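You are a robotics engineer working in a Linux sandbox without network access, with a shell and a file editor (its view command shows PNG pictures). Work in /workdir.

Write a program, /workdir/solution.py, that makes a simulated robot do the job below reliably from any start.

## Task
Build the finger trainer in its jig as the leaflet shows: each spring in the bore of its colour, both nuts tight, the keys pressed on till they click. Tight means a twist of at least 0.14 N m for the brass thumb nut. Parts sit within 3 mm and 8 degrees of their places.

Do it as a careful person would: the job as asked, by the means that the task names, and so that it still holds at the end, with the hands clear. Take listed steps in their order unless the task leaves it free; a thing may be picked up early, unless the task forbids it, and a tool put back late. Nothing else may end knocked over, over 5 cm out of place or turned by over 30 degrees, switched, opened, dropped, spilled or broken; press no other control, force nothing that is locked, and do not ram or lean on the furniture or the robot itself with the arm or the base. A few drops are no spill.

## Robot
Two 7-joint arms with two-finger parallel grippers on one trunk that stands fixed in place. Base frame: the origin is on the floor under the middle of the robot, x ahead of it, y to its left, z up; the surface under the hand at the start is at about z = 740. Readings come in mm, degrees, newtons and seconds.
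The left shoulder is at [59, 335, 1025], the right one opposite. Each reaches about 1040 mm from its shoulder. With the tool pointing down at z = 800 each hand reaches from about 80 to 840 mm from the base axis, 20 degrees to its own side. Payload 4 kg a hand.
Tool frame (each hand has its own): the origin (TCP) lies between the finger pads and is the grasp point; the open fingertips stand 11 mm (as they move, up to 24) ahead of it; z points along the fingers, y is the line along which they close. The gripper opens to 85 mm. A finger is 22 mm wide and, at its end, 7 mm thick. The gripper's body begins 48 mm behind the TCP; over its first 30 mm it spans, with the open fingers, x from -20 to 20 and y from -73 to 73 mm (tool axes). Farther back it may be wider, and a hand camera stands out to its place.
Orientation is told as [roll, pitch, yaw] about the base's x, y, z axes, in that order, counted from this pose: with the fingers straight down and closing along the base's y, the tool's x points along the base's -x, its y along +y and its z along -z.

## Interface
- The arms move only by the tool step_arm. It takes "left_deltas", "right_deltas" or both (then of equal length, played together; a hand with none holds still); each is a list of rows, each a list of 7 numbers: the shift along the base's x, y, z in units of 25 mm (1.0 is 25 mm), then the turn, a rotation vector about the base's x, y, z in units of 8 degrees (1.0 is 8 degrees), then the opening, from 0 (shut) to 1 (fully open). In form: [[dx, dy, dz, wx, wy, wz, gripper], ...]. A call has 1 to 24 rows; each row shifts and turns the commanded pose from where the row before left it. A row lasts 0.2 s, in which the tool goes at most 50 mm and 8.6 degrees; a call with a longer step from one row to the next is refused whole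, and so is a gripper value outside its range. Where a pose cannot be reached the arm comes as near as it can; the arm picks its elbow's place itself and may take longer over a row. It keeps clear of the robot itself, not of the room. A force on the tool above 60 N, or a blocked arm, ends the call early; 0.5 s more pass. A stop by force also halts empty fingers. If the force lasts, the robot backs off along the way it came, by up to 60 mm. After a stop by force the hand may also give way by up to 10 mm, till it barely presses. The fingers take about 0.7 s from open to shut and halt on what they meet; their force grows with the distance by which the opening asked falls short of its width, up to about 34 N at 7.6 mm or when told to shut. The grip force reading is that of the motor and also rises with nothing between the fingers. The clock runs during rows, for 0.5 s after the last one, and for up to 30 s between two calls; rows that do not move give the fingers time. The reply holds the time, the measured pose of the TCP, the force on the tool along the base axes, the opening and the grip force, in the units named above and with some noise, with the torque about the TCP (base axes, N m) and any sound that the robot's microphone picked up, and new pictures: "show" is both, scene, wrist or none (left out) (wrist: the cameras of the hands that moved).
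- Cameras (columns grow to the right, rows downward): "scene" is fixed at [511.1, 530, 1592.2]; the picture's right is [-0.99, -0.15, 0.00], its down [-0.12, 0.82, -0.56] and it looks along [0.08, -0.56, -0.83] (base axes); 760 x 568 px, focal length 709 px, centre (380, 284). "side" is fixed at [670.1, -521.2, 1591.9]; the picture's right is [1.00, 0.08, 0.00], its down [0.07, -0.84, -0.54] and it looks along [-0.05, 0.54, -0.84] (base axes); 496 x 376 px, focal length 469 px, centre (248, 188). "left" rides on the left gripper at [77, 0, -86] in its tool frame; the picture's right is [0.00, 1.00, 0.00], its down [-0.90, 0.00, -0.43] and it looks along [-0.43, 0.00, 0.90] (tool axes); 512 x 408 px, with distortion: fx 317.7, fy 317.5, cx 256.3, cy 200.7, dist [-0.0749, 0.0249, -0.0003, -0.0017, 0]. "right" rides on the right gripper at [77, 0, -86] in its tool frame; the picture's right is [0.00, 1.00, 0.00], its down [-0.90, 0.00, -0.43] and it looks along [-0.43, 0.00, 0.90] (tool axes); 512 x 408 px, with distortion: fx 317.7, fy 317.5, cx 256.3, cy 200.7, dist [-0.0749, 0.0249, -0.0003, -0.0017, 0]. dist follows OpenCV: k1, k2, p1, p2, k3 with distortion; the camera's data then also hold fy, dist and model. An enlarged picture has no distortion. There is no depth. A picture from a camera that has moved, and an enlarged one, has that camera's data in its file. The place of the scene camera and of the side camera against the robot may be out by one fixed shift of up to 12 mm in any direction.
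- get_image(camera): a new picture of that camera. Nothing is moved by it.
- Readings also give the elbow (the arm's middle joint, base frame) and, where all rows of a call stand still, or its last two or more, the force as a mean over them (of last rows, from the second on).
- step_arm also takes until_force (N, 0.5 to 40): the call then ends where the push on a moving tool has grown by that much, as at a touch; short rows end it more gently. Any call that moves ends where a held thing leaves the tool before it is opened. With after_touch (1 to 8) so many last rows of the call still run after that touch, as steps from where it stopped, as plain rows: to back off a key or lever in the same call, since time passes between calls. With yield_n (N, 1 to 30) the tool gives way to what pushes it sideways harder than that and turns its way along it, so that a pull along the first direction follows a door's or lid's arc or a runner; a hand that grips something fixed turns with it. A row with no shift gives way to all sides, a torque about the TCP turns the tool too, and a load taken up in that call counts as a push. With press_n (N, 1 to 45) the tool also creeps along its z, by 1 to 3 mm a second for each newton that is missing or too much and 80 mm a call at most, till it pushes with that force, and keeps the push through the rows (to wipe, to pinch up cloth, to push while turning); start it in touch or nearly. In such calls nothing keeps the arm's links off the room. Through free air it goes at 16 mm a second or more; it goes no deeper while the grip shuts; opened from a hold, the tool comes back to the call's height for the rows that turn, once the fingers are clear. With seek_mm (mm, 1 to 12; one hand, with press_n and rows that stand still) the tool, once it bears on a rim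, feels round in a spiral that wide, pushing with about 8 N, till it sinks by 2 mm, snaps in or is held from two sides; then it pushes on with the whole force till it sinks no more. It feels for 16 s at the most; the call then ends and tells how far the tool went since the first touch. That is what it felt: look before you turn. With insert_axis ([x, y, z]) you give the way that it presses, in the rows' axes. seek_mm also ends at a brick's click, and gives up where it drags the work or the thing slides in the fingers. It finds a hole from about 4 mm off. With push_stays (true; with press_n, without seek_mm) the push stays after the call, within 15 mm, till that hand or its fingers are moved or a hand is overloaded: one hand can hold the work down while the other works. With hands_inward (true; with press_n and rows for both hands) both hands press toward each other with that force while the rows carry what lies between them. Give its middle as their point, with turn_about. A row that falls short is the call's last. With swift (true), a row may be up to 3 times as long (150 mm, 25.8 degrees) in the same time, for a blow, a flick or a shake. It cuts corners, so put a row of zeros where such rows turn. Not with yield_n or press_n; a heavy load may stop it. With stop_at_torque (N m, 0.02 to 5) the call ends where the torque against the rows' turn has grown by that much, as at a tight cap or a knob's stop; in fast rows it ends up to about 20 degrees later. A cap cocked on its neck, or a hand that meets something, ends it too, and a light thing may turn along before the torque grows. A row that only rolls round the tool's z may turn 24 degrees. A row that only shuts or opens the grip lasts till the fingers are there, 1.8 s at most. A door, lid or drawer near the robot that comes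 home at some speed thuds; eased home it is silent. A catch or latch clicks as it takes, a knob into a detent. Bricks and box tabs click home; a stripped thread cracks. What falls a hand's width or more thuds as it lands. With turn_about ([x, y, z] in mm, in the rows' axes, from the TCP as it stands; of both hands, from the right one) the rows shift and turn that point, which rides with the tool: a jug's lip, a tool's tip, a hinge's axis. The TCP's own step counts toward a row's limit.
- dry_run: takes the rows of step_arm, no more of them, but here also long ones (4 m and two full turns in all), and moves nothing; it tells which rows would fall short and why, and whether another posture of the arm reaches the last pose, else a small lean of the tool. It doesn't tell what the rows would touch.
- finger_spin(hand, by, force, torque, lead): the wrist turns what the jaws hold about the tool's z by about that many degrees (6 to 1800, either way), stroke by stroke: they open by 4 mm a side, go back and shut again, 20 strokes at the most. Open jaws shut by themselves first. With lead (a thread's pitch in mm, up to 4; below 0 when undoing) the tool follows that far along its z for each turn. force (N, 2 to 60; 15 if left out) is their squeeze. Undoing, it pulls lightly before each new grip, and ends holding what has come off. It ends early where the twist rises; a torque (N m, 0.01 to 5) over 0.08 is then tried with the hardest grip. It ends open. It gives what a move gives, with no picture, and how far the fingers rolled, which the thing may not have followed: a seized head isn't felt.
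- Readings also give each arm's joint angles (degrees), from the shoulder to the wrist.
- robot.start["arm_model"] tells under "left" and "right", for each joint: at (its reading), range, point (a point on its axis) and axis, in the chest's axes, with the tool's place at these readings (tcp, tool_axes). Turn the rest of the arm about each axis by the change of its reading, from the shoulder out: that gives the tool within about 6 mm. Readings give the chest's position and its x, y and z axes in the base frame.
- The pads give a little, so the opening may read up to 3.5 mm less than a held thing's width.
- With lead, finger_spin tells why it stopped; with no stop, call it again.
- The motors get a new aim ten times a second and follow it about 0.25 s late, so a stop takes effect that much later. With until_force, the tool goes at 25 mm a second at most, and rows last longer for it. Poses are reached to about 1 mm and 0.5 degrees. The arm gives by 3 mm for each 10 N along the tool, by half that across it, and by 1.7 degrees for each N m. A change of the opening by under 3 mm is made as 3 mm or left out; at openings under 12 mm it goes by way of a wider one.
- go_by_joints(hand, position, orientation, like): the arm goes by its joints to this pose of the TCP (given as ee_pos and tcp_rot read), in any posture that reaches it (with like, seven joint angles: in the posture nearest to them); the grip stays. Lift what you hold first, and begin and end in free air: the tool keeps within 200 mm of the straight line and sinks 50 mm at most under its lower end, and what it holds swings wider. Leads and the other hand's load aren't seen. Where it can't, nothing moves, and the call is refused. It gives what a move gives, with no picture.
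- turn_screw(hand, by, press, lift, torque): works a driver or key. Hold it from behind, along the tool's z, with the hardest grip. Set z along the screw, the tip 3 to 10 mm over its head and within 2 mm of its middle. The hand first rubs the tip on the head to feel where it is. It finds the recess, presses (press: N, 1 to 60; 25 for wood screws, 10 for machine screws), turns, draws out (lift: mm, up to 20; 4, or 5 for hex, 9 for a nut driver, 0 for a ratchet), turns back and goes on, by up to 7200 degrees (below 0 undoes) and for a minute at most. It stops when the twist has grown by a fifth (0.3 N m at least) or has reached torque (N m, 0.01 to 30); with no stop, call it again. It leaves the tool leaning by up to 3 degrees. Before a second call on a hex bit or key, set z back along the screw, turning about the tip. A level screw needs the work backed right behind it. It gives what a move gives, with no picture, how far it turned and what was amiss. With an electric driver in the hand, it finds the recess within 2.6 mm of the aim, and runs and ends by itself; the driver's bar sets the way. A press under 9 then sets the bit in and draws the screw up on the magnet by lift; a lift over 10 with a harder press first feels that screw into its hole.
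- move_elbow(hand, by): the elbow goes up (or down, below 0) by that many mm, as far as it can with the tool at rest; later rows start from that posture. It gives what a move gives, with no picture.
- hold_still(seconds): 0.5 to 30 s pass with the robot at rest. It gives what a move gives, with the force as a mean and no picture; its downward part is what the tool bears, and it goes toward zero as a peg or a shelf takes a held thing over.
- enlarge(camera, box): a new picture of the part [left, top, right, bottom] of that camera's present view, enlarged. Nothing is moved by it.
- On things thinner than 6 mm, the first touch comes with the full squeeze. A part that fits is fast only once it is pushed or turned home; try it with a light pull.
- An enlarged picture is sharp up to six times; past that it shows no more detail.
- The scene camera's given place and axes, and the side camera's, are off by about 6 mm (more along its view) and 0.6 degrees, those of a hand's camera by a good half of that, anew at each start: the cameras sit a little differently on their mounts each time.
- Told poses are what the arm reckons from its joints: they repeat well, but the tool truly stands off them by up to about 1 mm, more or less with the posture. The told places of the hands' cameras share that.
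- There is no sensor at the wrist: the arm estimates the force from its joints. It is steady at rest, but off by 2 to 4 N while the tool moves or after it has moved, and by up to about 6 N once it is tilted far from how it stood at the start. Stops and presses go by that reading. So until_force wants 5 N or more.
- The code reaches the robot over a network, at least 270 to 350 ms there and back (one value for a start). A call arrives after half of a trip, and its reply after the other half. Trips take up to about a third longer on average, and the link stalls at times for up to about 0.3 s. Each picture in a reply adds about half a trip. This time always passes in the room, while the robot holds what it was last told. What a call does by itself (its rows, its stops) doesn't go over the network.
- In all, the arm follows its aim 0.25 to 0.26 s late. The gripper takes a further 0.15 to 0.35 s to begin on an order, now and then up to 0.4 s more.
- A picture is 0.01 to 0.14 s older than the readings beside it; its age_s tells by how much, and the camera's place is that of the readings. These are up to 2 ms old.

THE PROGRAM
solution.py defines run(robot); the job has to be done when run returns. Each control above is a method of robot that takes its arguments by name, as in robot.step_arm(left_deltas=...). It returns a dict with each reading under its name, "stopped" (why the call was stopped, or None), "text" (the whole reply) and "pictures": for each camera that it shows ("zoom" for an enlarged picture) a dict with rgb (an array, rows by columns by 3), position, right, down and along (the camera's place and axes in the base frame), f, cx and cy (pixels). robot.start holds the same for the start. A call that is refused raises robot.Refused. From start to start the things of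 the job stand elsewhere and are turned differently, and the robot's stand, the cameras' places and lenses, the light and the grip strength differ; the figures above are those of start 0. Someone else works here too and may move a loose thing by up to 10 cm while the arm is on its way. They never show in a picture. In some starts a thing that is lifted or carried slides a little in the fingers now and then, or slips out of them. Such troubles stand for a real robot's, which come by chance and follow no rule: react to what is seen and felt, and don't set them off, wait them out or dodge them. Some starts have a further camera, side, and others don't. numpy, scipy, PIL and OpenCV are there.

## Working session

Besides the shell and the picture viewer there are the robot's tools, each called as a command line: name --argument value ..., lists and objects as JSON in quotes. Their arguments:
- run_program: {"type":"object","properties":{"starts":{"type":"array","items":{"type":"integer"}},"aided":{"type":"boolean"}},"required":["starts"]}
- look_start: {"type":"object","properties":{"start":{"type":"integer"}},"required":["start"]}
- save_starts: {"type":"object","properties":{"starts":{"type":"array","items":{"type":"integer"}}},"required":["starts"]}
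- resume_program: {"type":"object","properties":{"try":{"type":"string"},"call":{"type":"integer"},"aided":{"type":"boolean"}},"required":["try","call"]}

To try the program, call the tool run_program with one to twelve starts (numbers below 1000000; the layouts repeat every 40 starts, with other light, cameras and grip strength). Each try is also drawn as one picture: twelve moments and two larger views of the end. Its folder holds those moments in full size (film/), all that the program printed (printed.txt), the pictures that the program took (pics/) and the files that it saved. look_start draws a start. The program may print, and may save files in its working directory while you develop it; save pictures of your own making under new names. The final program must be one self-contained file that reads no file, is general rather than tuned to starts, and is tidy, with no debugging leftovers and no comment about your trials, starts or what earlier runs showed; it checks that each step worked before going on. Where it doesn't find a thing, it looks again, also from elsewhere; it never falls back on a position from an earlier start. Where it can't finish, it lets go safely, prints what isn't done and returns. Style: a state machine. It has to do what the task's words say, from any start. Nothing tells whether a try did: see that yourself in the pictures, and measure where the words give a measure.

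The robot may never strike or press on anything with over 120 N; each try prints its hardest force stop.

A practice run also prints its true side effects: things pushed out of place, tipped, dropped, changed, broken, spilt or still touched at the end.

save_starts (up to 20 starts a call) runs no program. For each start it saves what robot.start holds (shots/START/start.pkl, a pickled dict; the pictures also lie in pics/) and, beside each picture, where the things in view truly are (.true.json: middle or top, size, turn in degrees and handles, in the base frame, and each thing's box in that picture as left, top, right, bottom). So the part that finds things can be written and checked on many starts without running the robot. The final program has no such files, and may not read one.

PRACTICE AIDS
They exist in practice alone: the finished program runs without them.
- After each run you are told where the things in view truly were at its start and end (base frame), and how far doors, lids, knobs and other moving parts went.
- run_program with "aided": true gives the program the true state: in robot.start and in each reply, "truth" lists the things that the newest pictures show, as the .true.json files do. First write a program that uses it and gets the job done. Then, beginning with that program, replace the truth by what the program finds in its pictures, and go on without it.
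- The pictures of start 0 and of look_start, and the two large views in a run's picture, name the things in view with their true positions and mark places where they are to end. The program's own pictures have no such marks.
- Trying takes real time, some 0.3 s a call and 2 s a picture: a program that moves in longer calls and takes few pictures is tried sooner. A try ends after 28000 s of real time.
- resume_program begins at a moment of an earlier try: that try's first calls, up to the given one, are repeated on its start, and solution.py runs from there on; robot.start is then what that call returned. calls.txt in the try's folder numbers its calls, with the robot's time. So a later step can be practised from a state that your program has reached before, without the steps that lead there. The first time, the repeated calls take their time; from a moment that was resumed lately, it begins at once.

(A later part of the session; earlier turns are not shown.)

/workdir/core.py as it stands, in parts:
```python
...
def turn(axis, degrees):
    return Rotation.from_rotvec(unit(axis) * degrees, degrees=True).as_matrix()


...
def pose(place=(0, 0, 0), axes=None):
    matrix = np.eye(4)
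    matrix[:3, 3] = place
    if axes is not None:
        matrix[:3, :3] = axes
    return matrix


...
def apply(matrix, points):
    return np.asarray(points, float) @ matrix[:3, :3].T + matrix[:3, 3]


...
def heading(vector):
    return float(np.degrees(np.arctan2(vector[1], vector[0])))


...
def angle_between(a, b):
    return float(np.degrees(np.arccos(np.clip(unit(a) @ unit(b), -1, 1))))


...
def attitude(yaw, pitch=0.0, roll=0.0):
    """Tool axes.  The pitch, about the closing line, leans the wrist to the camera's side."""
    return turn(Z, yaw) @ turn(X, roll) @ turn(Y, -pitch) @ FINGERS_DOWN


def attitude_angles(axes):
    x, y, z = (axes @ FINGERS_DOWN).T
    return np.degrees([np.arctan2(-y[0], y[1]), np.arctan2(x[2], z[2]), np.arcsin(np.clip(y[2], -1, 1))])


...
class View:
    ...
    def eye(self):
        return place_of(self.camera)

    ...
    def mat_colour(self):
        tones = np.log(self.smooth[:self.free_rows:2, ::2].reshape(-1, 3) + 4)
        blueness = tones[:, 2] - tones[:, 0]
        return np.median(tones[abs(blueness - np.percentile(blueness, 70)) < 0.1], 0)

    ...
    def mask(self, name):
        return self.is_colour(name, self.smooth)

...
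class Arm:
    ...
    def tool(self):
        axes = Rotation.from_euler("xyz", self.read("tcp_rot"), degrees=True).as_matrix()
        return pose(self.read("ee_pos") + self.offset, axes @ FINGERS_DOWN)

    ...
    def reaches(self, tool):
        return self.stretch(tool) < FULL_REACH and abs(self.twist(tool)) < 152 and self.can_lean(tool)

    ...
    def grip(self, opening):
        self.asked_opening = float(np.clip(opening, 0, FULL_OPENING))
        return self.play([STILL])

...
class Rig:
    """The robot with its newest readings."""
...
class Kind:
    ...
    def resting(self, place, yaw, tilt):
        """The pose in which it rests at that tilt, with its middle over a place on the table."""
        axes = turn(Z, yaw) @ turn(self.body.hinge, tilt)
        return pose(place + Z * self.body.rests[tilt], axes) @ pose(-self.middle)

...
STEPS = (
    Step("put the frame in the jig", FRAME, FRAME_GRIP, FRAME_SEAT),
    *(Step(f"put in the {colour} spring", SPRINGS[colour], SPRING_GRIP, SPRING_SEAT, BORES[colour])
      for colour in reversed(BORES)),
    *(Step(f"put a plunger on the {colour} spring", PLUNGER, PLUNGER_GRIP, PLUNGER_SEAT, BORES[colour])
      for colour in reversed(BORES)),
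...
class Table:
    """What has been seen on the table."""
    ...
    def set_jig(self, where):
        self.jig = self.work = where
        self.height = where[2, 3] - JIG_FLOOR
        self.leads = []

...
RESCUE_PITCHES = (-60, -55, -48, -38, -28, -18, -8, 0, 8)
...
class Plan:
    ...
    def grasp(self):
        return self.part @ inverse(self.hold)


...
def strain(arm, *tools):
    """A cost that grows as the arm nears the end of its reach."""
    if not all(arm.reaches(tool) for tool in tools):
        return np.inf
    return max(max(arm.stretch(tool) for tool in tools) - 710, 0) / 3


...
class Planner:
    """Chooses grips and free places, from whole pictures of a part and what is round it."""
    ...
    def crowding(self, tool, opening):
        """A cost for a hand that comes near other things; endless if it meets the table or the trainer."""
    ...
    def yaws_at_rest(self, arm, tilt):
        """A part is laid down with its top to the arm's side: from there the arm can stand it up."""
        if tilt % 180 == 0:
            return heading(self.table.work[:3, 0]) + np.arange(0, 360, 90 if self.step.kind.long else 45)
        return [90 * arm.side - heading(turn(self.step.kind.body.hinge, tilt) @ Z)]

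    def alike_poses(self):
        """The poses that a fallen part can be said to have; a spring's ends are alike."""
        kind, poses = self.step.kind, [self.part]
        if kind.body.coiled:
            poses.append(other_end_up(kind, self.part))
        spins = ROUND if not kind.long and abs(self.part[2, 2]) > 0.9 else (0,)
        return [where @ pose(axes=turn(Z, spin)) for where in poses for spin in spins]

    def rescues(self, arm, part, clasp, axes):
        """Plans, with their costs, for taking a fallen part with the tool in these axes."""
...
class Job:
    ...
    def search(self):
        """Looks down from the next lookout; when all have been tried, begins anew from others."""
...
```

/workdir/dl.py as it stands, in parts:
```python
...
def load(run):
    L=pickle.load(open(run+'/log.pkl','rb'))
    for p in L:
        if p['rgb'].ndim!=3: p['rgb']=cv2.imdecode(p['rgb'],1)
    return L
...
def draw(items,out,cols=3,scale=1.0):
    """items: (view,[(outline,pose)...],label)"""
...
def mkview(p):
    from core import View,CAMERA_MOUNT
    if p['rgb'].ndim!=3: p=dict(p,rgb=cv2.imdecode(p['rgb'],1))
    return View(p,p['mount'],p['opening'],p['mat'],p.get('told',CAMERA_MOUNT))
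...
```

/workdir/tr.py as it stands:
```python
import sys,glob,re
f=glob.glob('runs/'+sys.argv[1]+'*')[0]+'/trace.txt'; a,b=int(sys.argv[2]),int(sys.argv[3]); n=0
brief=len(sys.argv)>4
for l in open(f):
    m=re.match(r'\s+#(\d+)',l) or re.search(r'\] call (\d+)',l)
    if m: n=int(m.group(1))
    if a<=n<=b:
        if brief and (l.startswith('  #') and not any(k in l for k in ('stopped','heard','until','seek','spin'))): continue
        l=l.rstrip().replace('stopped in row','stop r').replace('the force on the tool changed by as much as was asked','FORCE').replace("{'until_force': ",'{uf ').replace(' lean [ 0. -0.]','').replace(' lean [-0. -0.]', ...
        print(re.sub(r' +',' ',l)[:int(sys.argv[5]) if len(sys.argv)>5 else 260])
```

View /workdir/view/a.png

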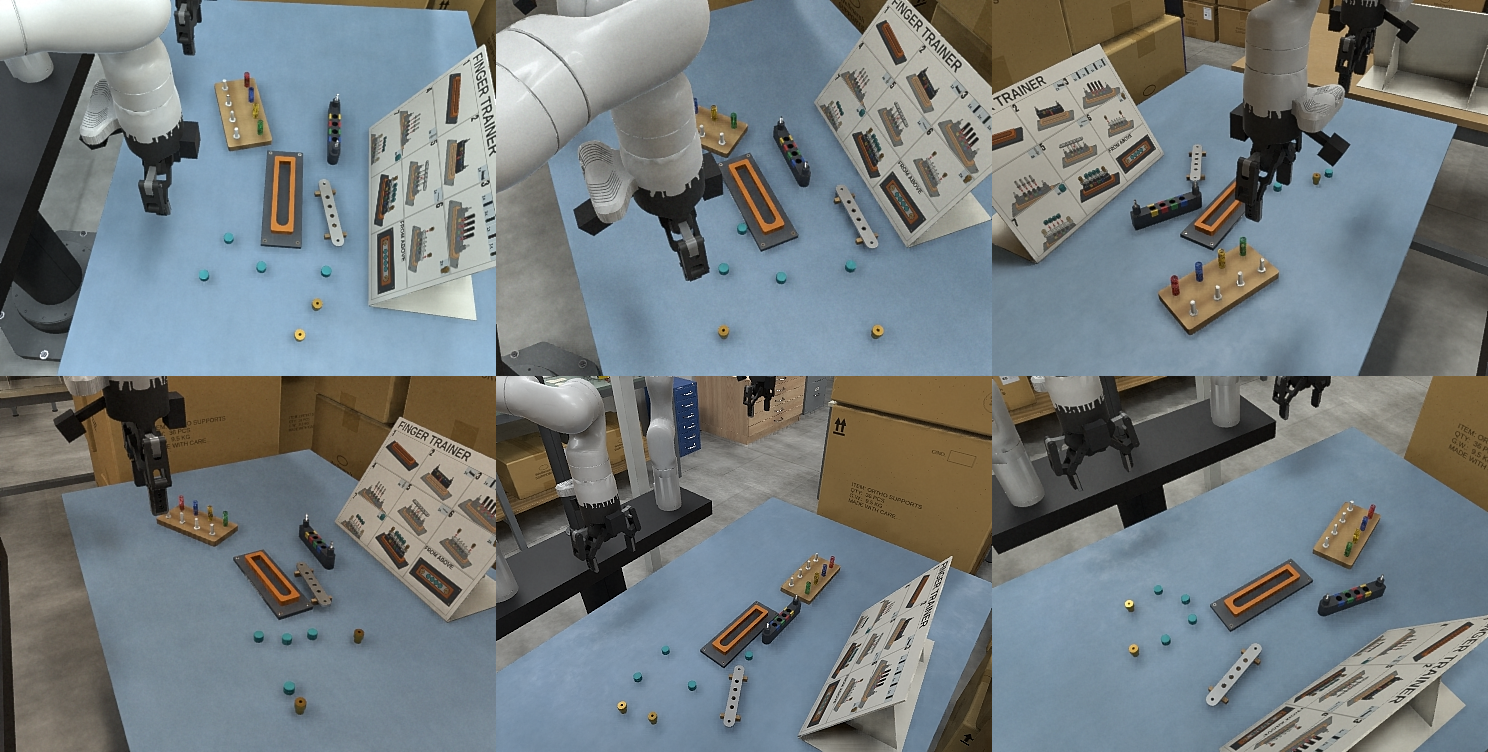

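```bash
cd /workdir && for r in 023_start13 023_start19 023_start9; do echo $r; awk '/press on the key/{f=1} f' runs/$r/trace.txt | grep -A2 "any_pose" | grep -v "^--" | sed 's/ \+/ /g; s/TRUTH.*\(\[\([0-9]\).*\)/&/' | python3 -c "
import sys,re
n=0
for l in sys.stdin:
    l=l.strip()
    if l.startswith('fit'): lead=[float(x) for x in re.search(r'lead \[(.*?)\]',l).group(1).split()]; print(re.sub(r'lead \[.*?\] ','',l)[:120],end=' | '); n+=1
    elif l.startswith('plan'): print(re.sub(r'plan \[.*?\] ','',l).split('flip')[0],end=' | ')
    elif l.startswith('TRUTH'):
        T=eval(l[5:]); print(min(T,key=lambda t:abs(t[0][0]-lead[0])+abs(t[0][1]-lead[1])) if T else None)
        if n>=9: break
"; done
```

```text
023_start13
fit96 pic151 any_pose [([576.9, -78.3, 749.6], 90), ([576.9, -78.3, 749.6], 90), ([576.9, -78.3, 749.7], 90)] | yaw 138.2 lean [-42.6 38.3] tilt 90 rest 90 w 18.8 32.8 crowd 0.0 right [-41.92 -8. -0. ]  | fit98 pic159 any_pose [([578.5, -59.3, 749.9], 90), ([578.5, -59.3, 749.9], 90), ([578.5, -59.3, 749.9], 90)] | yaw 90.1 lean [ 0.2 -57.3] tilt 90 rest 90 w 18.8 32.8 crowd 0.0 right [-89.84 -8. 0. ]  | fit100 pic167 any_pose [([580.1, -59.8, 749.9], 90), ([580.0, -59.8, 749.9], 90), ([580.0, -59.8, 749.9], 90)] | yaw 89.7 lean [ -0.3 -57.3] tilt 90 rest 90 w 18.8 32.8 crowd 0.0 right [-90.25 -8. 0. ]  | fit102 pic175 any_pose [([579.3, -59.7, 750.2], 90), ([579.3, -59.7, 750.2], 90), ([579.3, -59.7, 750.2], 90)] | yaw 90.5 lean [ 0.5 -57.3] tilt 90 rest 90 w 18.8 32.8 crowd 0.0 right [-89.54 -8. -0. ]  | fit104 pic183 any_pose [([579.2, -60.0, 749.9], 90), ([579.2, -60.0, 749.9], 90), ([579.2, -60.0, 749.9], 90)] | yaw 90.2 lean [ 0.1 -57.3] tilt 90 rest 90 w 18.8 32.8 crowd 0.0 right [-89.86 -8. -0. ]  | fit106 pic191 any_pose [([579.1, -60.1, 749.9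], 90), ([579.1, -60.1, 749.9], 90), ([579.1, -60.1, 749.9], 90)] | yaw -89.8 lean [ 0.2 -57.3] tilt 90 rest 90 w 18.8 32.8 crowd 0.0 right [-89.83 -8. 0. ]  | fit108 pic199 any_pose [([579.3, -59.8, 749.3], 90), ([579.4, -59.8, 749.3], 90), ([579.4, -59.9, 749.4], 90)] | yaw 90.5 lean [ 0.5 -57.3] tilt 90 rest 90 w 18.8 32.8 crowd 0.0 right [-89.48 -8. -0. ]  | fit110 pic207 any_pose [([579.8, -59.5, 749.6], 90), ([579.8, -59.5, 749.6], 90), ([579.8, -59.6, 749.7], 90)] | yaw 90.1 lean [ 0.1 -57.3] tilt 90 rest 90 w 18.8 32.8 crowd 0.0 right [-89.86 -8. 0. ]  | fit112 pic215 any_pose [([580.1, -59.9, 750.1], 90), ([580.1, -59.9, 750.0], 90), ([580.1, -59.9, 750.0], 90)] | yaw -89.7 lean [ 0.2 -57.3] tilt 90 rest 90 w 18.8 32.8 crowd 0.0 right [-89.76 -8. 0. ]  | fit114 pic223 any_pose [([580.2, -59.8, 749.6], 90), ([580.2, -59.8, 749.6], 90), ([580.2, -59.8, 749.6], 90)] | yaw -89.8 lean [ 0.2 -57.3] tilt 90 rest 90 w 18.8 32.8 crowd 0.0 right [-89.8 -8. -0. ]  | fit116 pic231 any_pose [([579.4, -59.2, 749.5], 90), ([579.4, -59.3, 749.8], 90), ([579.4, -59.3, 749.8], 90)] | yaw -89.2 lean [ 0.8 -57.3] tilt 90 rest 90 w 18.8 32.8 crowd 0.0 right [-89.2 -8. 0. ]  | fit118 pic239 any_pose [([580.0, -59.6, 750.0], 90), ([580.0, -59.6, 750.0], 90), ([580.0, -59.6, 750.0], 90)] | yaw 90.6 lean [ 0.6 -57.3] tilt 90 rest 90 w 18.8 32.8 crowd 0.0 right [-89.42 -8. -0. ]  | fit120 pic247 any_pose [([579.7, -59.6, 749.8], 90), ([579.7, -59.6, 749.8], 90), ([579.7, -59.6, 749.8], 90)] | yaw 90.2 lean [ 0.2 -57.3] tilt 90 rest 90 w 18.8 32.8 crowd 0.0 right [-89.8 -8. 0. ]  | fit122 pic255 any_pose [([579.6, -60.0, 750.0], 90), ([579.6, -60.0, 750.0], 90), ([579.6, -60.0, 750.0], 90)] | yaw -89.6 lean [ 0.4 -57.3] tilt 90 rest 90 w 18.8 32.8 crowd 0.0 right [-89.64 -8. 0. ]  | fit124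 pic263 any_pose [([579.6, -60.6, 749.8], 90), ([579.6, -60.6, 749.8], 90), ([579.6, -60.6, 749.8], 90)] | yaw 89.9 lean [ -0.1 -57.3] tilt 90 rest 90 w 18.8 32.8 crowd 0.0 right [-90.08 -8. 0. ]  | fit126 pic271 any_pose [([579.8, -60.2, 749.7], 90), ([579.8, -60.2, 749.7], 90), ([579.8, -60.2, 749.7], 90)] | yaw 90.2 lean [ 0.2 -57.3] tilt 90 rest 90 w 18.8 32.8 crowd 0.0 right [-89.85 -8. -0. ]  | 023_start19
fit92 pic108 any_pose [([607.8, 30.0, 749.5], 90), ([607.8, 30.0, 749.5], 90), ([607.8, 30.0, 749.5], 90)] | yaw 35.5 lean [46.6 33.3] tilt 90 rest 90 w 18.8 32.8 crowd 0.0 left [35.52 -8. 0. ]  | fit94 pic116 any_pose [([609.6, 30.5, 749.4], 90), ([609.6, 30.5, 749.4], 90), ([609.6, 30.5, 749.4], 90)] | yaw 89.9 lean [ 0.1 57.3] tilt 90 rest 90 w 18.8 32.8 crowd 0.0 left [89.86 -8. -0. ]  | fit96 pic124 any_pose [([609.7, 30.3, 749.7], 90), ([609.7, 30.3, 749.7], 90), ([609.7, 30.3, 749.7], 90)] | yaw 89.7 lean [ 0.3 57.3] tilt 90 rest 90 w 18.8 32.8 crowd 0.0 left [89.67 -8. 0. ]  | fit98 pic132 any_pose [([610.2, 30.8, 749.2], 90), ([610.2, 30.8, 749.2], 90), ([610.2, 30.8, 749.2], 90)] | yaw 89.8 lean [ 0.3 57.3] tilt 90 rest 90 w 18.8 32.8 crowd 0.0 left [89.74 -8. 0. ]  | fit100 pic140 any_pose [([610.5, 29.9, 749.5], 90), ([610.5, 29.9, 749.5], 90), ([610.5, 29.9, 749.5], 90)] | yaw 89.3 lean [ 0.7 57.3] tilt 90 rest 90 w 18.8 32.8 crowd 0.0 left [89.31 -8. -0. ]  | fit102 pic148 any_pose [([610.9, 30.2, 749.4], 90), ([610.8, 30.2, 749.3], 90), ([610.8, 30.2, 749.3], 90)] | yaw 88.9 lean [ 0.8 57.3] tilt 90 rest 90 w 18.8 32.8 crowd 0.0 left [89.2 -8. -0. ]  | fit104 pic156 any_pose [([610.3, 30.6, 751.3], 90), ([610.4, 29.8, 749.0], 90), ([610.4, 29.8, 749.0], 90)] | yaw -90.2 lean [ 0.2 57.3] tilt 90 rest 0 w 18.8 32.8 crowd 0.0 left [ 89.79 -60. -0. ]  |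 fit106 pic164 any_pose [([610.9, 62.0, 747.7], 0), ([610.9, 62.0, 747.8], 0), ([610.9, 62.0, 746.9], 180)] | yaw 90.3 lean [-0. -0.] tilt 0 rest None w 18.8 32 crowd 0.0 left [ 90.31 -18. -0. ]  | ([610.0, 61.0, 747.0], -80.0, 0)
fit113 pic176 any_pose [([707.0, -175.0, 747.9], 0), ([707.0, -175.0, 748.0], 0), ([707.0, -175.0, 747.0], 180)] | yaw -85.2 lean [ 0. -0.] tilt 0 rest None w 18.8 32 crowd 0.0 right [-85.2 -18. -0. ]  | ([706.0, -174.0, 747.0], -127.0, 0)
023_start9
fit99 pic178 any_pose [([758.1, -181.7, 748.2], 0), ([758.1, -181.7, 748.2], 0), ([758.1, -181.6, 748.2], 0)] | yaw -88.4 lean [0. 0.] tilt 0 rest None w 18.8 32 crowd 0.0 right [-88.38 -18. -0. ]  | ([757.0, -181.0, 747.0], -113.0, 0)
fit106 pic190 any_pose [([649.7, -200.9, 747.9], 0), ([649.7, -200.8, 747.9], 1), ([649.7, -200.8, 747.3], 180)] | yaw -91.7 lean [-0. -0.] tilt 0 rest None w 18.8 32 crowd 0.0 right [-91.72 -18. 0. ]  | ([649.0, -201.0, 747.0], -118.0, 0)
fit108 pic198 any_pose [] | ([573.0, -181.0, 747.0], -2.0, 180)
fit109 pic204 any_pose [] | ([482.0, -33.0, 747.0], 44.0, 180)
fit110 pic219 any_pose [([574.0, -181.0, 747.1], 180), ([574.0, -181.0, 747.1], 180), ([574.0, -181.0, 747.2], 180)] | yaw -53.6 lean [-0. 0.] tilt 180 rest 180 w 18.8 32.8 crowd 0.0 right [-53.6 -8. -0. ]  | fit112 pic227 any_pose [([610.8, -209.8, 747.1], 180), ([610.8, -209.8, 747.1], 180), ([610.8, -209.8, 747.1], 180)] | yaw -86.6 lean [-0. 0.] tilt 180 rest 180 w 18.8 32.8 crowd 0.0 right [-86.61 -8. -0. ]  | fit114 pic235 any_pose [([610.7, -210.1, 747.1], 180), ([610.7, -210.1, 747.1], 180), ([610.7, -210.1, 747.1], 180)] | yaw -83.3 lean [-0. 0.] tilt 180 rest 180 w 18.8 32.8 crowd 0.0 right [-83.27 -8. -0. ]  | fit116 pic243 any_pose [([610.2, -209.4, 748.2], 0), ([610.2, -209.4, 748.2], 0), ([610.2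, -209.4, 748.2], 0)] | yaw -83.5 lean [0. 0.] tilt 0 rest None w 18.8 32 crowd 0.0 right [-83.48 -18. -0. ]  | ([609.0, -209.0, 747.0], -3.0, 180)
fit123 pic255 any_pose [([610.5, -59.3, 747.1], 180), ([610.5, -59.3, 747.1], 180), ([610.5, -59.3, 747.1], 180)] | yaw -95.2 lean [ 0. -0.] tilt 180 rest 180 w 18.8 32.8 crowd 0.0 right [-95.2 -8. 0. ]  | fit125 pic263 any_pose [([610.7, -59.4, 747.0], 180), ([610.7, -59.4, 747.0], 180), ([610.7, -59.4, 747.0], 180)] | yaw -86.1 lean [-0. -0.] tilt 180 rest 180 w 18.8 32.8 crowd 0.0 right [-86.09 -8. -0. ]  | fit127 pic271 any_pose [([610.2, -59.6, 747.0], 180), ([610.2, -59.6, 747.0], 180), ([610.2, -59.6, 747.0], 180)] | yaw -90.3 lean [0. 0.] tilt 180 rest 180 w 18.8 32.8 crowd 0.0 right [-90.27 -8. 0. ]  | fit129 pic279 any_pose [([610.2, -59.7, 747.0], 180), ([610.2, -59.7, 747.0], 180), ([610.2, -59.7, 747.0], 180)] | yaw -84.2 lean [ 0. -0.] tilt 180 rest 180 w 18.8 32.8 crowd 0.0 right [-84.25 -8. 0. ]  | fit131 pic287 any_pose [([610.2, -60.0, 747.1], 180), ([610.2, -60.0, 747.1], 180), ([610.2, -60.0, 747.1], 180)] | yaw -97.1 lean [ 0. -0.] tilt 180 rest 180 w 18.8 32.8 crowd 0.0 right [-97.09 -8. 0. ]  | fit133 pic295 any_pose [([611.0, -60.0, 747.6], 0), ([611.0, -60.0, 747.6], 0), ([611.0, -60.0, 747.6], 0)] | yaw -83.4 lean [-0. 0.] tilt 0 rest None w 18.8 32 crowd 0.0 right [-83.44 -18. 0. ]  | ([610.0, -60.0, 747.0], -9.0, 180)
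```

```bash
cd /workdir && python3 - <<'E'
import dl,pickle,cv2,numpy as np
rows=[]
for run,idx in (('023_start13',[149,151,153,157,159,161]),('023_start9',[176,178,180,241,243,245]),('023_start9',[196,198,200,293,295,297]),('023_start19',[106,108,110,154,156,158])):
    L=pickle.load(open(f'runs/{run}/log.pkl','rb'))
    rows.append(np.hstack([cv2.resize(cv2.imdecode(L[i]['rgb'],1),(512,408))[84:324,136:376,::-1] for i in idx]))
cv2.imwrite('view/a.png',np.vstack(rows))
E
cat > t26.py <<'E'
from core import *
import pickle,collections
class Fake:
    def __init__(s,i): s.start=pickle.load(open(f'shots/{i}/start.pkl','rb'))
rig=Rig(Fake(0)); tb=Table(); tb.set_jig(pose([700,0,750],turn(Z,-90))); arm=rig.right
for st in (STEPS[-1],STEPS[10],STEPS[5],STEPS[1]):
  kind=st.kind
  for tilt in kind.body.rests:
    if tilt==0: continue
    pl=Planner(tb,[],st,np.eye(4)); P=kind.resting(np.array([580,-60,740.]),pl.yaws_at_rest(arm,tilt)[0],tilt); pl.part=P
    best={}
    for part,clasp,way,pitch in product(pl.alike_poses(),st.grip.clasps,(1,-1),RESCUE_PITCHES):
        line=way*part[:3,:3]@clasp.across; tool=pose(apply(part,clasp.bearing.mean(0)),attitude(heading(line)-90,pitch,90-angle_between(line,Z)))
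        if not arm.reaches(tool@pose(-Z*25)): continue
        for c,p in pl.rescues(arm,part,clasp,tool[:3,:3]):
            c2=c+pl.crowding(p.grasp,p.grip.opening)*4+strain(arm,p.grasp)
            if c2<best.get(p.rest,(1e9,))[0]: best[p.rest]=(round(float(c2),1),attitude_angles(p.grasp[:3,:3]).round().tolist(),p.grip.width)
    print(kind.name,tilt,best)
E
python3 t26.py
```

```text
key 90 {90: (20.4, [90.0, -8.0, -0.0], 18.8)}
key 180 {180: (43.0, [105.0, -8.0, 0.0], 18.8)}
nut 90 {0: (7.9, [-90.0, -60.0, -0.0], 18.2), 90: (20.5, [-90.0, -8.0, 0.0], 18.2)}
nut 180 {180: (44.1, [105.0, -8.0, 0.0], 18.2)}
plunger 97 {0: (14.7, [-90.0, -60.0, -0.0], 7.6), 97: (22.6, [-90.0, -8.0, 0.0], 7.6)}
blue spring 90 {0: (11.1, [-90.0, -60.0, -0.0], 12.7), 90: (20.9, [-90.0, -8.0, 0.0], 12.7)}
```

View /workdir/view/a.png

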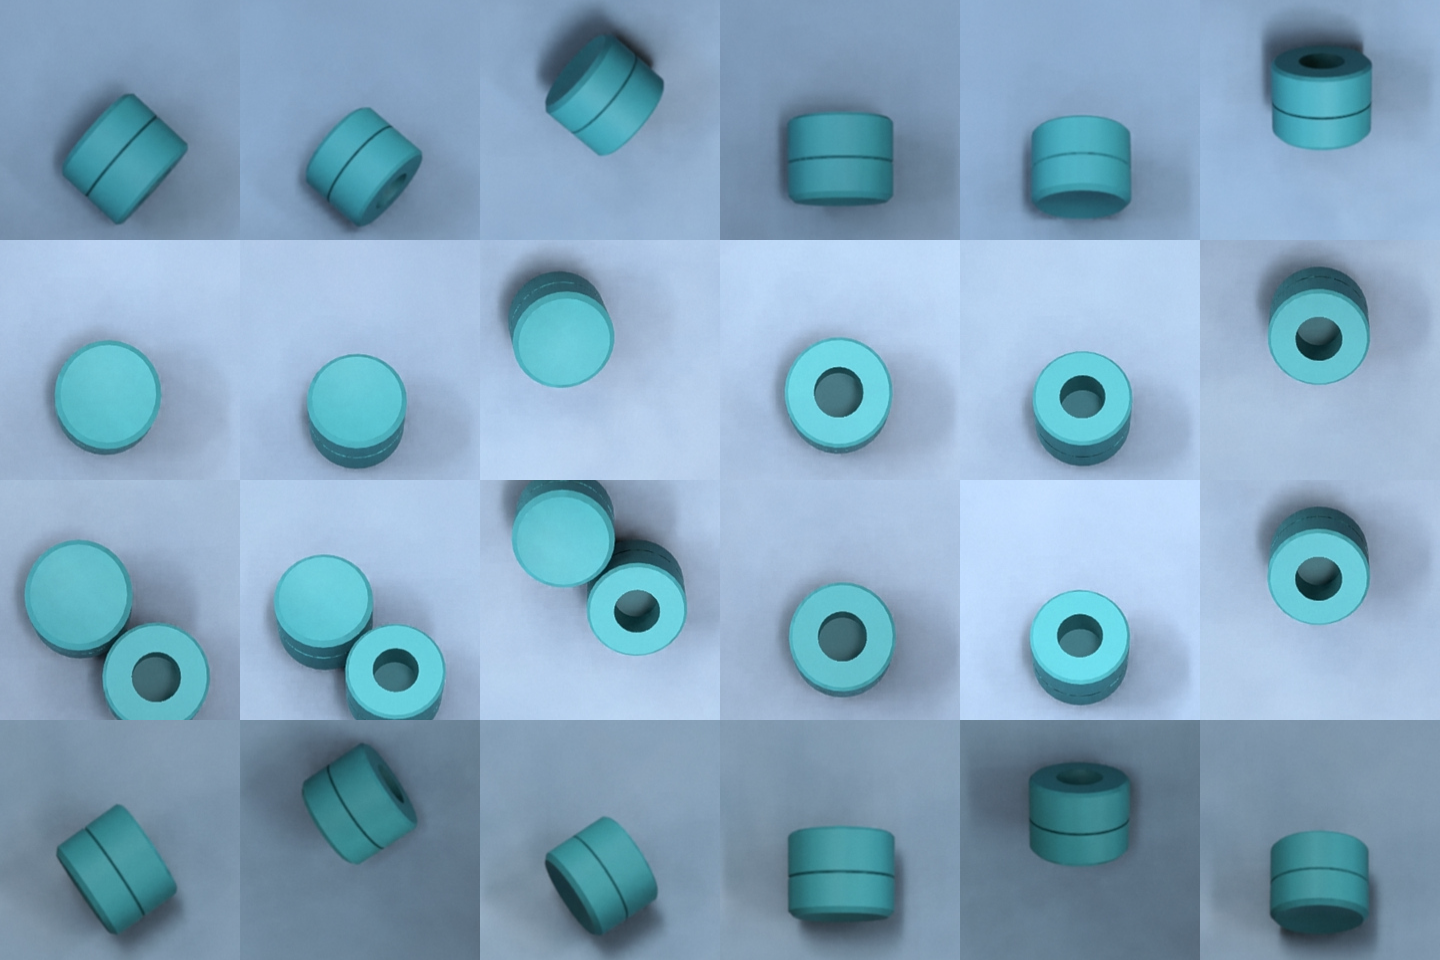

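```bash
cd /workdir && python3 - <<'E'
import dl,pickle,cv2,numpy as np
from core import *
items=[]
for run,c0,n in (('023_start20',200,4),('023_start10',317,4)):
    L=pickle.load(open(f'runs/{run}/log.pkl','rb')); idx=[i for i,p in enumerate(L) if p['call']>c0 and 'dist' in p][:n]
    for i in idx:
        v=dl.mkview(L[i]); v.mat=v.mat_colour(); m=v.mask('white'); v.rgb=v.rgb.copy(); v.rgb[m]=(v.rgb[m]*[.6,1,.6]).astype(np.uint8); items.append((v,[],f"{run[4:]} {i} {L[i]['tag']}"))
dl.draw(items,'view/a.png',4,.8)
E
python3 tr.py 023_start10 316 345 brief 200
```

```text
CHAOS 9 4 7
 TRUTH [([758, -57, 743], -95, 180)]
LOST [put on the guide plate] call 316 t=511
 TRUTH [([758, -57, 743], -95, 180)]
FIND [put on the guide plate] call 319 t=514
SURVEY [put on the guide plate] call 321 t=516
 fit73 pic129 any_pose lead [758.35 -56.34 752.32] [([758.8, -56.7, 743.2], 0), ([758.8, -56.7, 743.2], 0), ([758.8, -56.7, 743.2], 0)]
 TRUTH [([758, -57, 743], -95, 180)]
FIND [put on the guide plate] call 330 t=527
FIND [put on the guide plate] call 332 t=530
SURVEY [put on the guide plate] call 334 t=532
 fit74 pic137 any_pose lead [929.93 -42.09 752.32] []
 TRUTH [([758, -57, 743], -95, 180)]
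FIND [put on the guide plate] call 341 t=538
FIND [put on the guide plate] call 344 t=546
SEARCH [put on the guide plate] call 344 t=546
```

View /workdir/view/a.png

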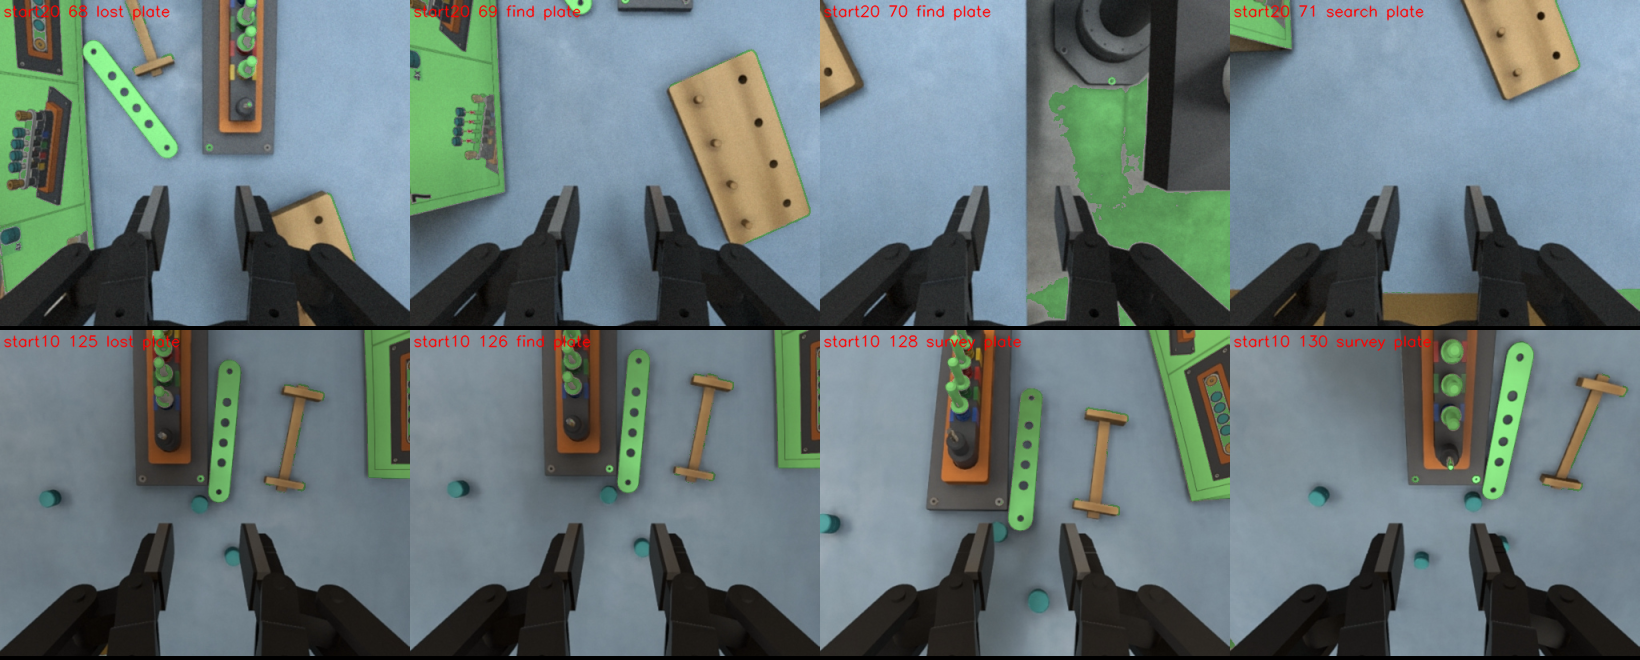

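```bash
cd /workdir && python3 tr.py 023_start9 190 250 brief 170 | grep -v "^SEARCH\|^ TRUTH" | head -50; python3 tr.py 023_start23 264 284 full 220;  python3 tr.py 023_start10 120 128 full 260 | tail -8; python3 - <<'E'
import dl,pickle,cv2,numpy as np
from core import *
items=[]
L=pickle.load(open(f'runs/023_start9/log.pkl','rb')); idx=[i for i,p in enumerate(L) if 190<p['call']<245 and 'dist' in p and not p['tag'].startswith('survey')][:16]
for i in idx:
    v=dl.mkview(L[i]); v.mat=v.mat_colour(); m=v.mask('white'); v.rgb=v.rgb.copy(); v.rgb[m]=(v.rgb[m]*[.6,1,.6]).astype(np.uint8); items.append((v,[],f"{i} #{L[i]['call']} {L[i]['tag']}"))
dl.draw(items,'view/a.png',4,.7)
E
```

```text
FIND [put a plunger on the yellow spring] call 191 t=303
FIND [put a plunger on the yellow spring] call 193 t=306
FIND [put a plunger on the yellow spring] call 195 t=310
FIND [put a plunger on the yellow spring] call 197 t=314
FIND [put a plunger on the yellow spring] call 200 t=320
 fit53 pic75 plunger [ 733.18 -110.48 741.14] yaw 0.0 q0.48 marks 0.46
FIND [put a plunger on the yellow spring] call 204 t=327
 fit54 pic77 plunger [732.97 109.77 741.14] yaw 0.0 q0.44 marks 0.79
FIND [put a plunger on the yellow spring] call 208 t=334
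 fit55 pic79 plunger [668.24 109.66 741.14] yaw -0.0 q0.43 marks 0.42
FIND [put a plunger on the yellow spring] call 211 t=337
FIND [put a plunger on the yellow spring] call 213 t=341
FIND [put a plunger on the yellow spring] call 215 t=345
SURVEY [put a plunger on the yellow spring] call 217 t=348
 fit56 pic85 any_pose lead [668.8 107.12 741.14] []
FIND [put a plunger on the yellow spring] call 224 t=354
SURVEY [put a plunger on the yellow spring] call 226 t=360
 fit57 pic91 any_pose lead [732.66 107.26 741.14] []
FIND [put a plunger on the yellow spring] call 233 t=368
FIND [put a plunger on the yellow spring] call 235 t=374
SURVEY [put a plunger on the yellow spring] call 237 t=378
 fit58 pic98 any_pose lead [554.03 172.31 745.14] [([553.7, 171.6, 764.3], 0), ([553.7, 171.6, 764.8], 0)]
 plan [553.69 171.59 743.28] yaw 93.3 tilt 0 rest None w 7.6 24 crowd 0.0 left [ 93.32 -18. -0. ] flip 180 stretch 497 cpu 2.4
PICK [put a plunger on the yellow spring] call 244 t=384
 fit59 pic101 plunger [553.66 172.19 743.3 ] yaw 93.3 q1.00 marks 1.00
 #247 393.8 l 8x [ -0.1 0.6 -31.9] {uf 8} -> [553.2, 179.2, 795] [0.2, 18.1, 93.3] F[2.1, -0.4, 0.7] w23.5
AIM [put a plunger on the yellow spring] call 249 t=397
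 fit60 pic102 plunger [701.65 40.52 848.82] yaw 90.4 lean [0. 0.2] q1.00
 hold change [ 0.24 -0.02 -0.03] [-0.09 0.38 -0.03]
 fit61 pic103 spring_top [701.23 32.54 758.18] yaw -90.0 q1.00
 held at [ 0.28 -0.21 63.64]
 TRUTH [([699, 66, 826], -69, 0), ([731, -332, 752], -107, 0)]
RELEASE [put on the nut at the square end] call 264 t=417
CHECK [put on the nut at the square end] call 266 t=420
 fit75 pic94 nut_top [699.42 65.98 814.34] yaw -90.1 q0.89 marks 1.00
 TRUTH [([699, 66, 826], -69, 0), ([731, -332, 752], -107, 0)]
NEXT_STEP [put on the nut at the square end] call 267 t=420
FIND [put on the nut at the round end] call 267 t=420
 fit76 pic96 nut [ 730.78 -332.31 740.53] yaw 0.0 q0.93 marks 1.00
 plan [ 730.78 -332.31 740.53] yaw -90.0 tilt 0 rest None w 18.2 32 crowd 0.0 right [-90. -18. -0.] flip 0 stretch 679 cpu 0.1
PICK [put on the nut at the round end] call 270 t=425
 fit77 pic97 nut [ 731.18 -332.2 740.43] yaw -90.0 q0.96 marks 0.25
 TRUTH [([699, 66, 826], -69, 0), ([731, -332, 752], -107, 0)]
FIND [put on the nut at the round end] call 272 t=428
 fit78 pic99 nut [ 730.94 -332.42 740.52] yaw 0.0 q0.96 marks 1.00
 plan [ 730.94 -332.42 740.52] yaw -120.0 tilt 0 rest None w 18.2 32 crowd 0.0 right [-120. -18. -0.] flip 0 stretch 628 cpu 0.1
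PICK [put on the nut at the round end] call 275 t=431
 fit79 pic100 nut [ 731.06 -332.19 740.41] yaw -120.0 q0.96 marks 1.00
 #278 437.9 r 8x [ -0. 0.5 -32.1] {uf 8} -> [727.6, -336.5, 775.6] [0, 17.9, -119.9] F[0.1, -0.7, 1] w31.9
 TRUTH [([699, 66, 826], -69, 0), ([731, -332, 784], -97, 2)]
AIM [put on the nut at the round end] call 280 t=441
 fit80 pic101 nut [701.37 -73.14 869.9 ] yaw -90.3 lean [ 0.2 -2. ] q0.89
 hold change [-0.75 -0.01 0.15] [0.13 1.74 0.04]
 fit81 pic102 stud [700.58 -66.05 750.07] yaw -90.1 q0.75
 TRUTH [([699, 66, 826], -69, 0), ([701, -73, 882], -67, 2)]
INSERT [put on the nut at the round end] call 283 t=444
 fit39 pic43 plunger [537.93 194.01 744.28] yaw 90.0 q0.93 marks 1.00
 #123 192.8 l 8x [ -0.1 0.3 -32.1] {uf 8} -> [538, 199.1, 795.5] [0, 18.1, 89.9] F[-0.4, 1.3, 1.1] w22.6
 TRUTH [([542, 343, 765], -91, 0), ([541, 293, 765], -91, 0), ([539, 243, 765], -91, 0), ([538, 193, 797], -91, 0)]
AIM [put a plunger on the blue spring] call 125 t=196
 #126 198.8 l 12x [ 160.3 -218.2 71.3] -> [698.2, -18.9, 898.6] [0.1, 17.9, 89.9] F[-0.1, 1.5, -2.1] w0.0 stop r 12 (left hand): the held thing left the tool
 TRUTH [([542, 343, 765], -91, 0), ([541, 293, 765], -91, 0), ([539, 243, 765], -91, 0), ([527, 39, 747], -177, 97)]
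LOST [put a plunger on the blue spring] call 126 t=199
 TRUTH [([542, 343, 765], -91, 0), ([541, 293, 765], -91, 0), ([539, 243, 765], -91, 0), ([525, 41, 746], 155, 97)]
```

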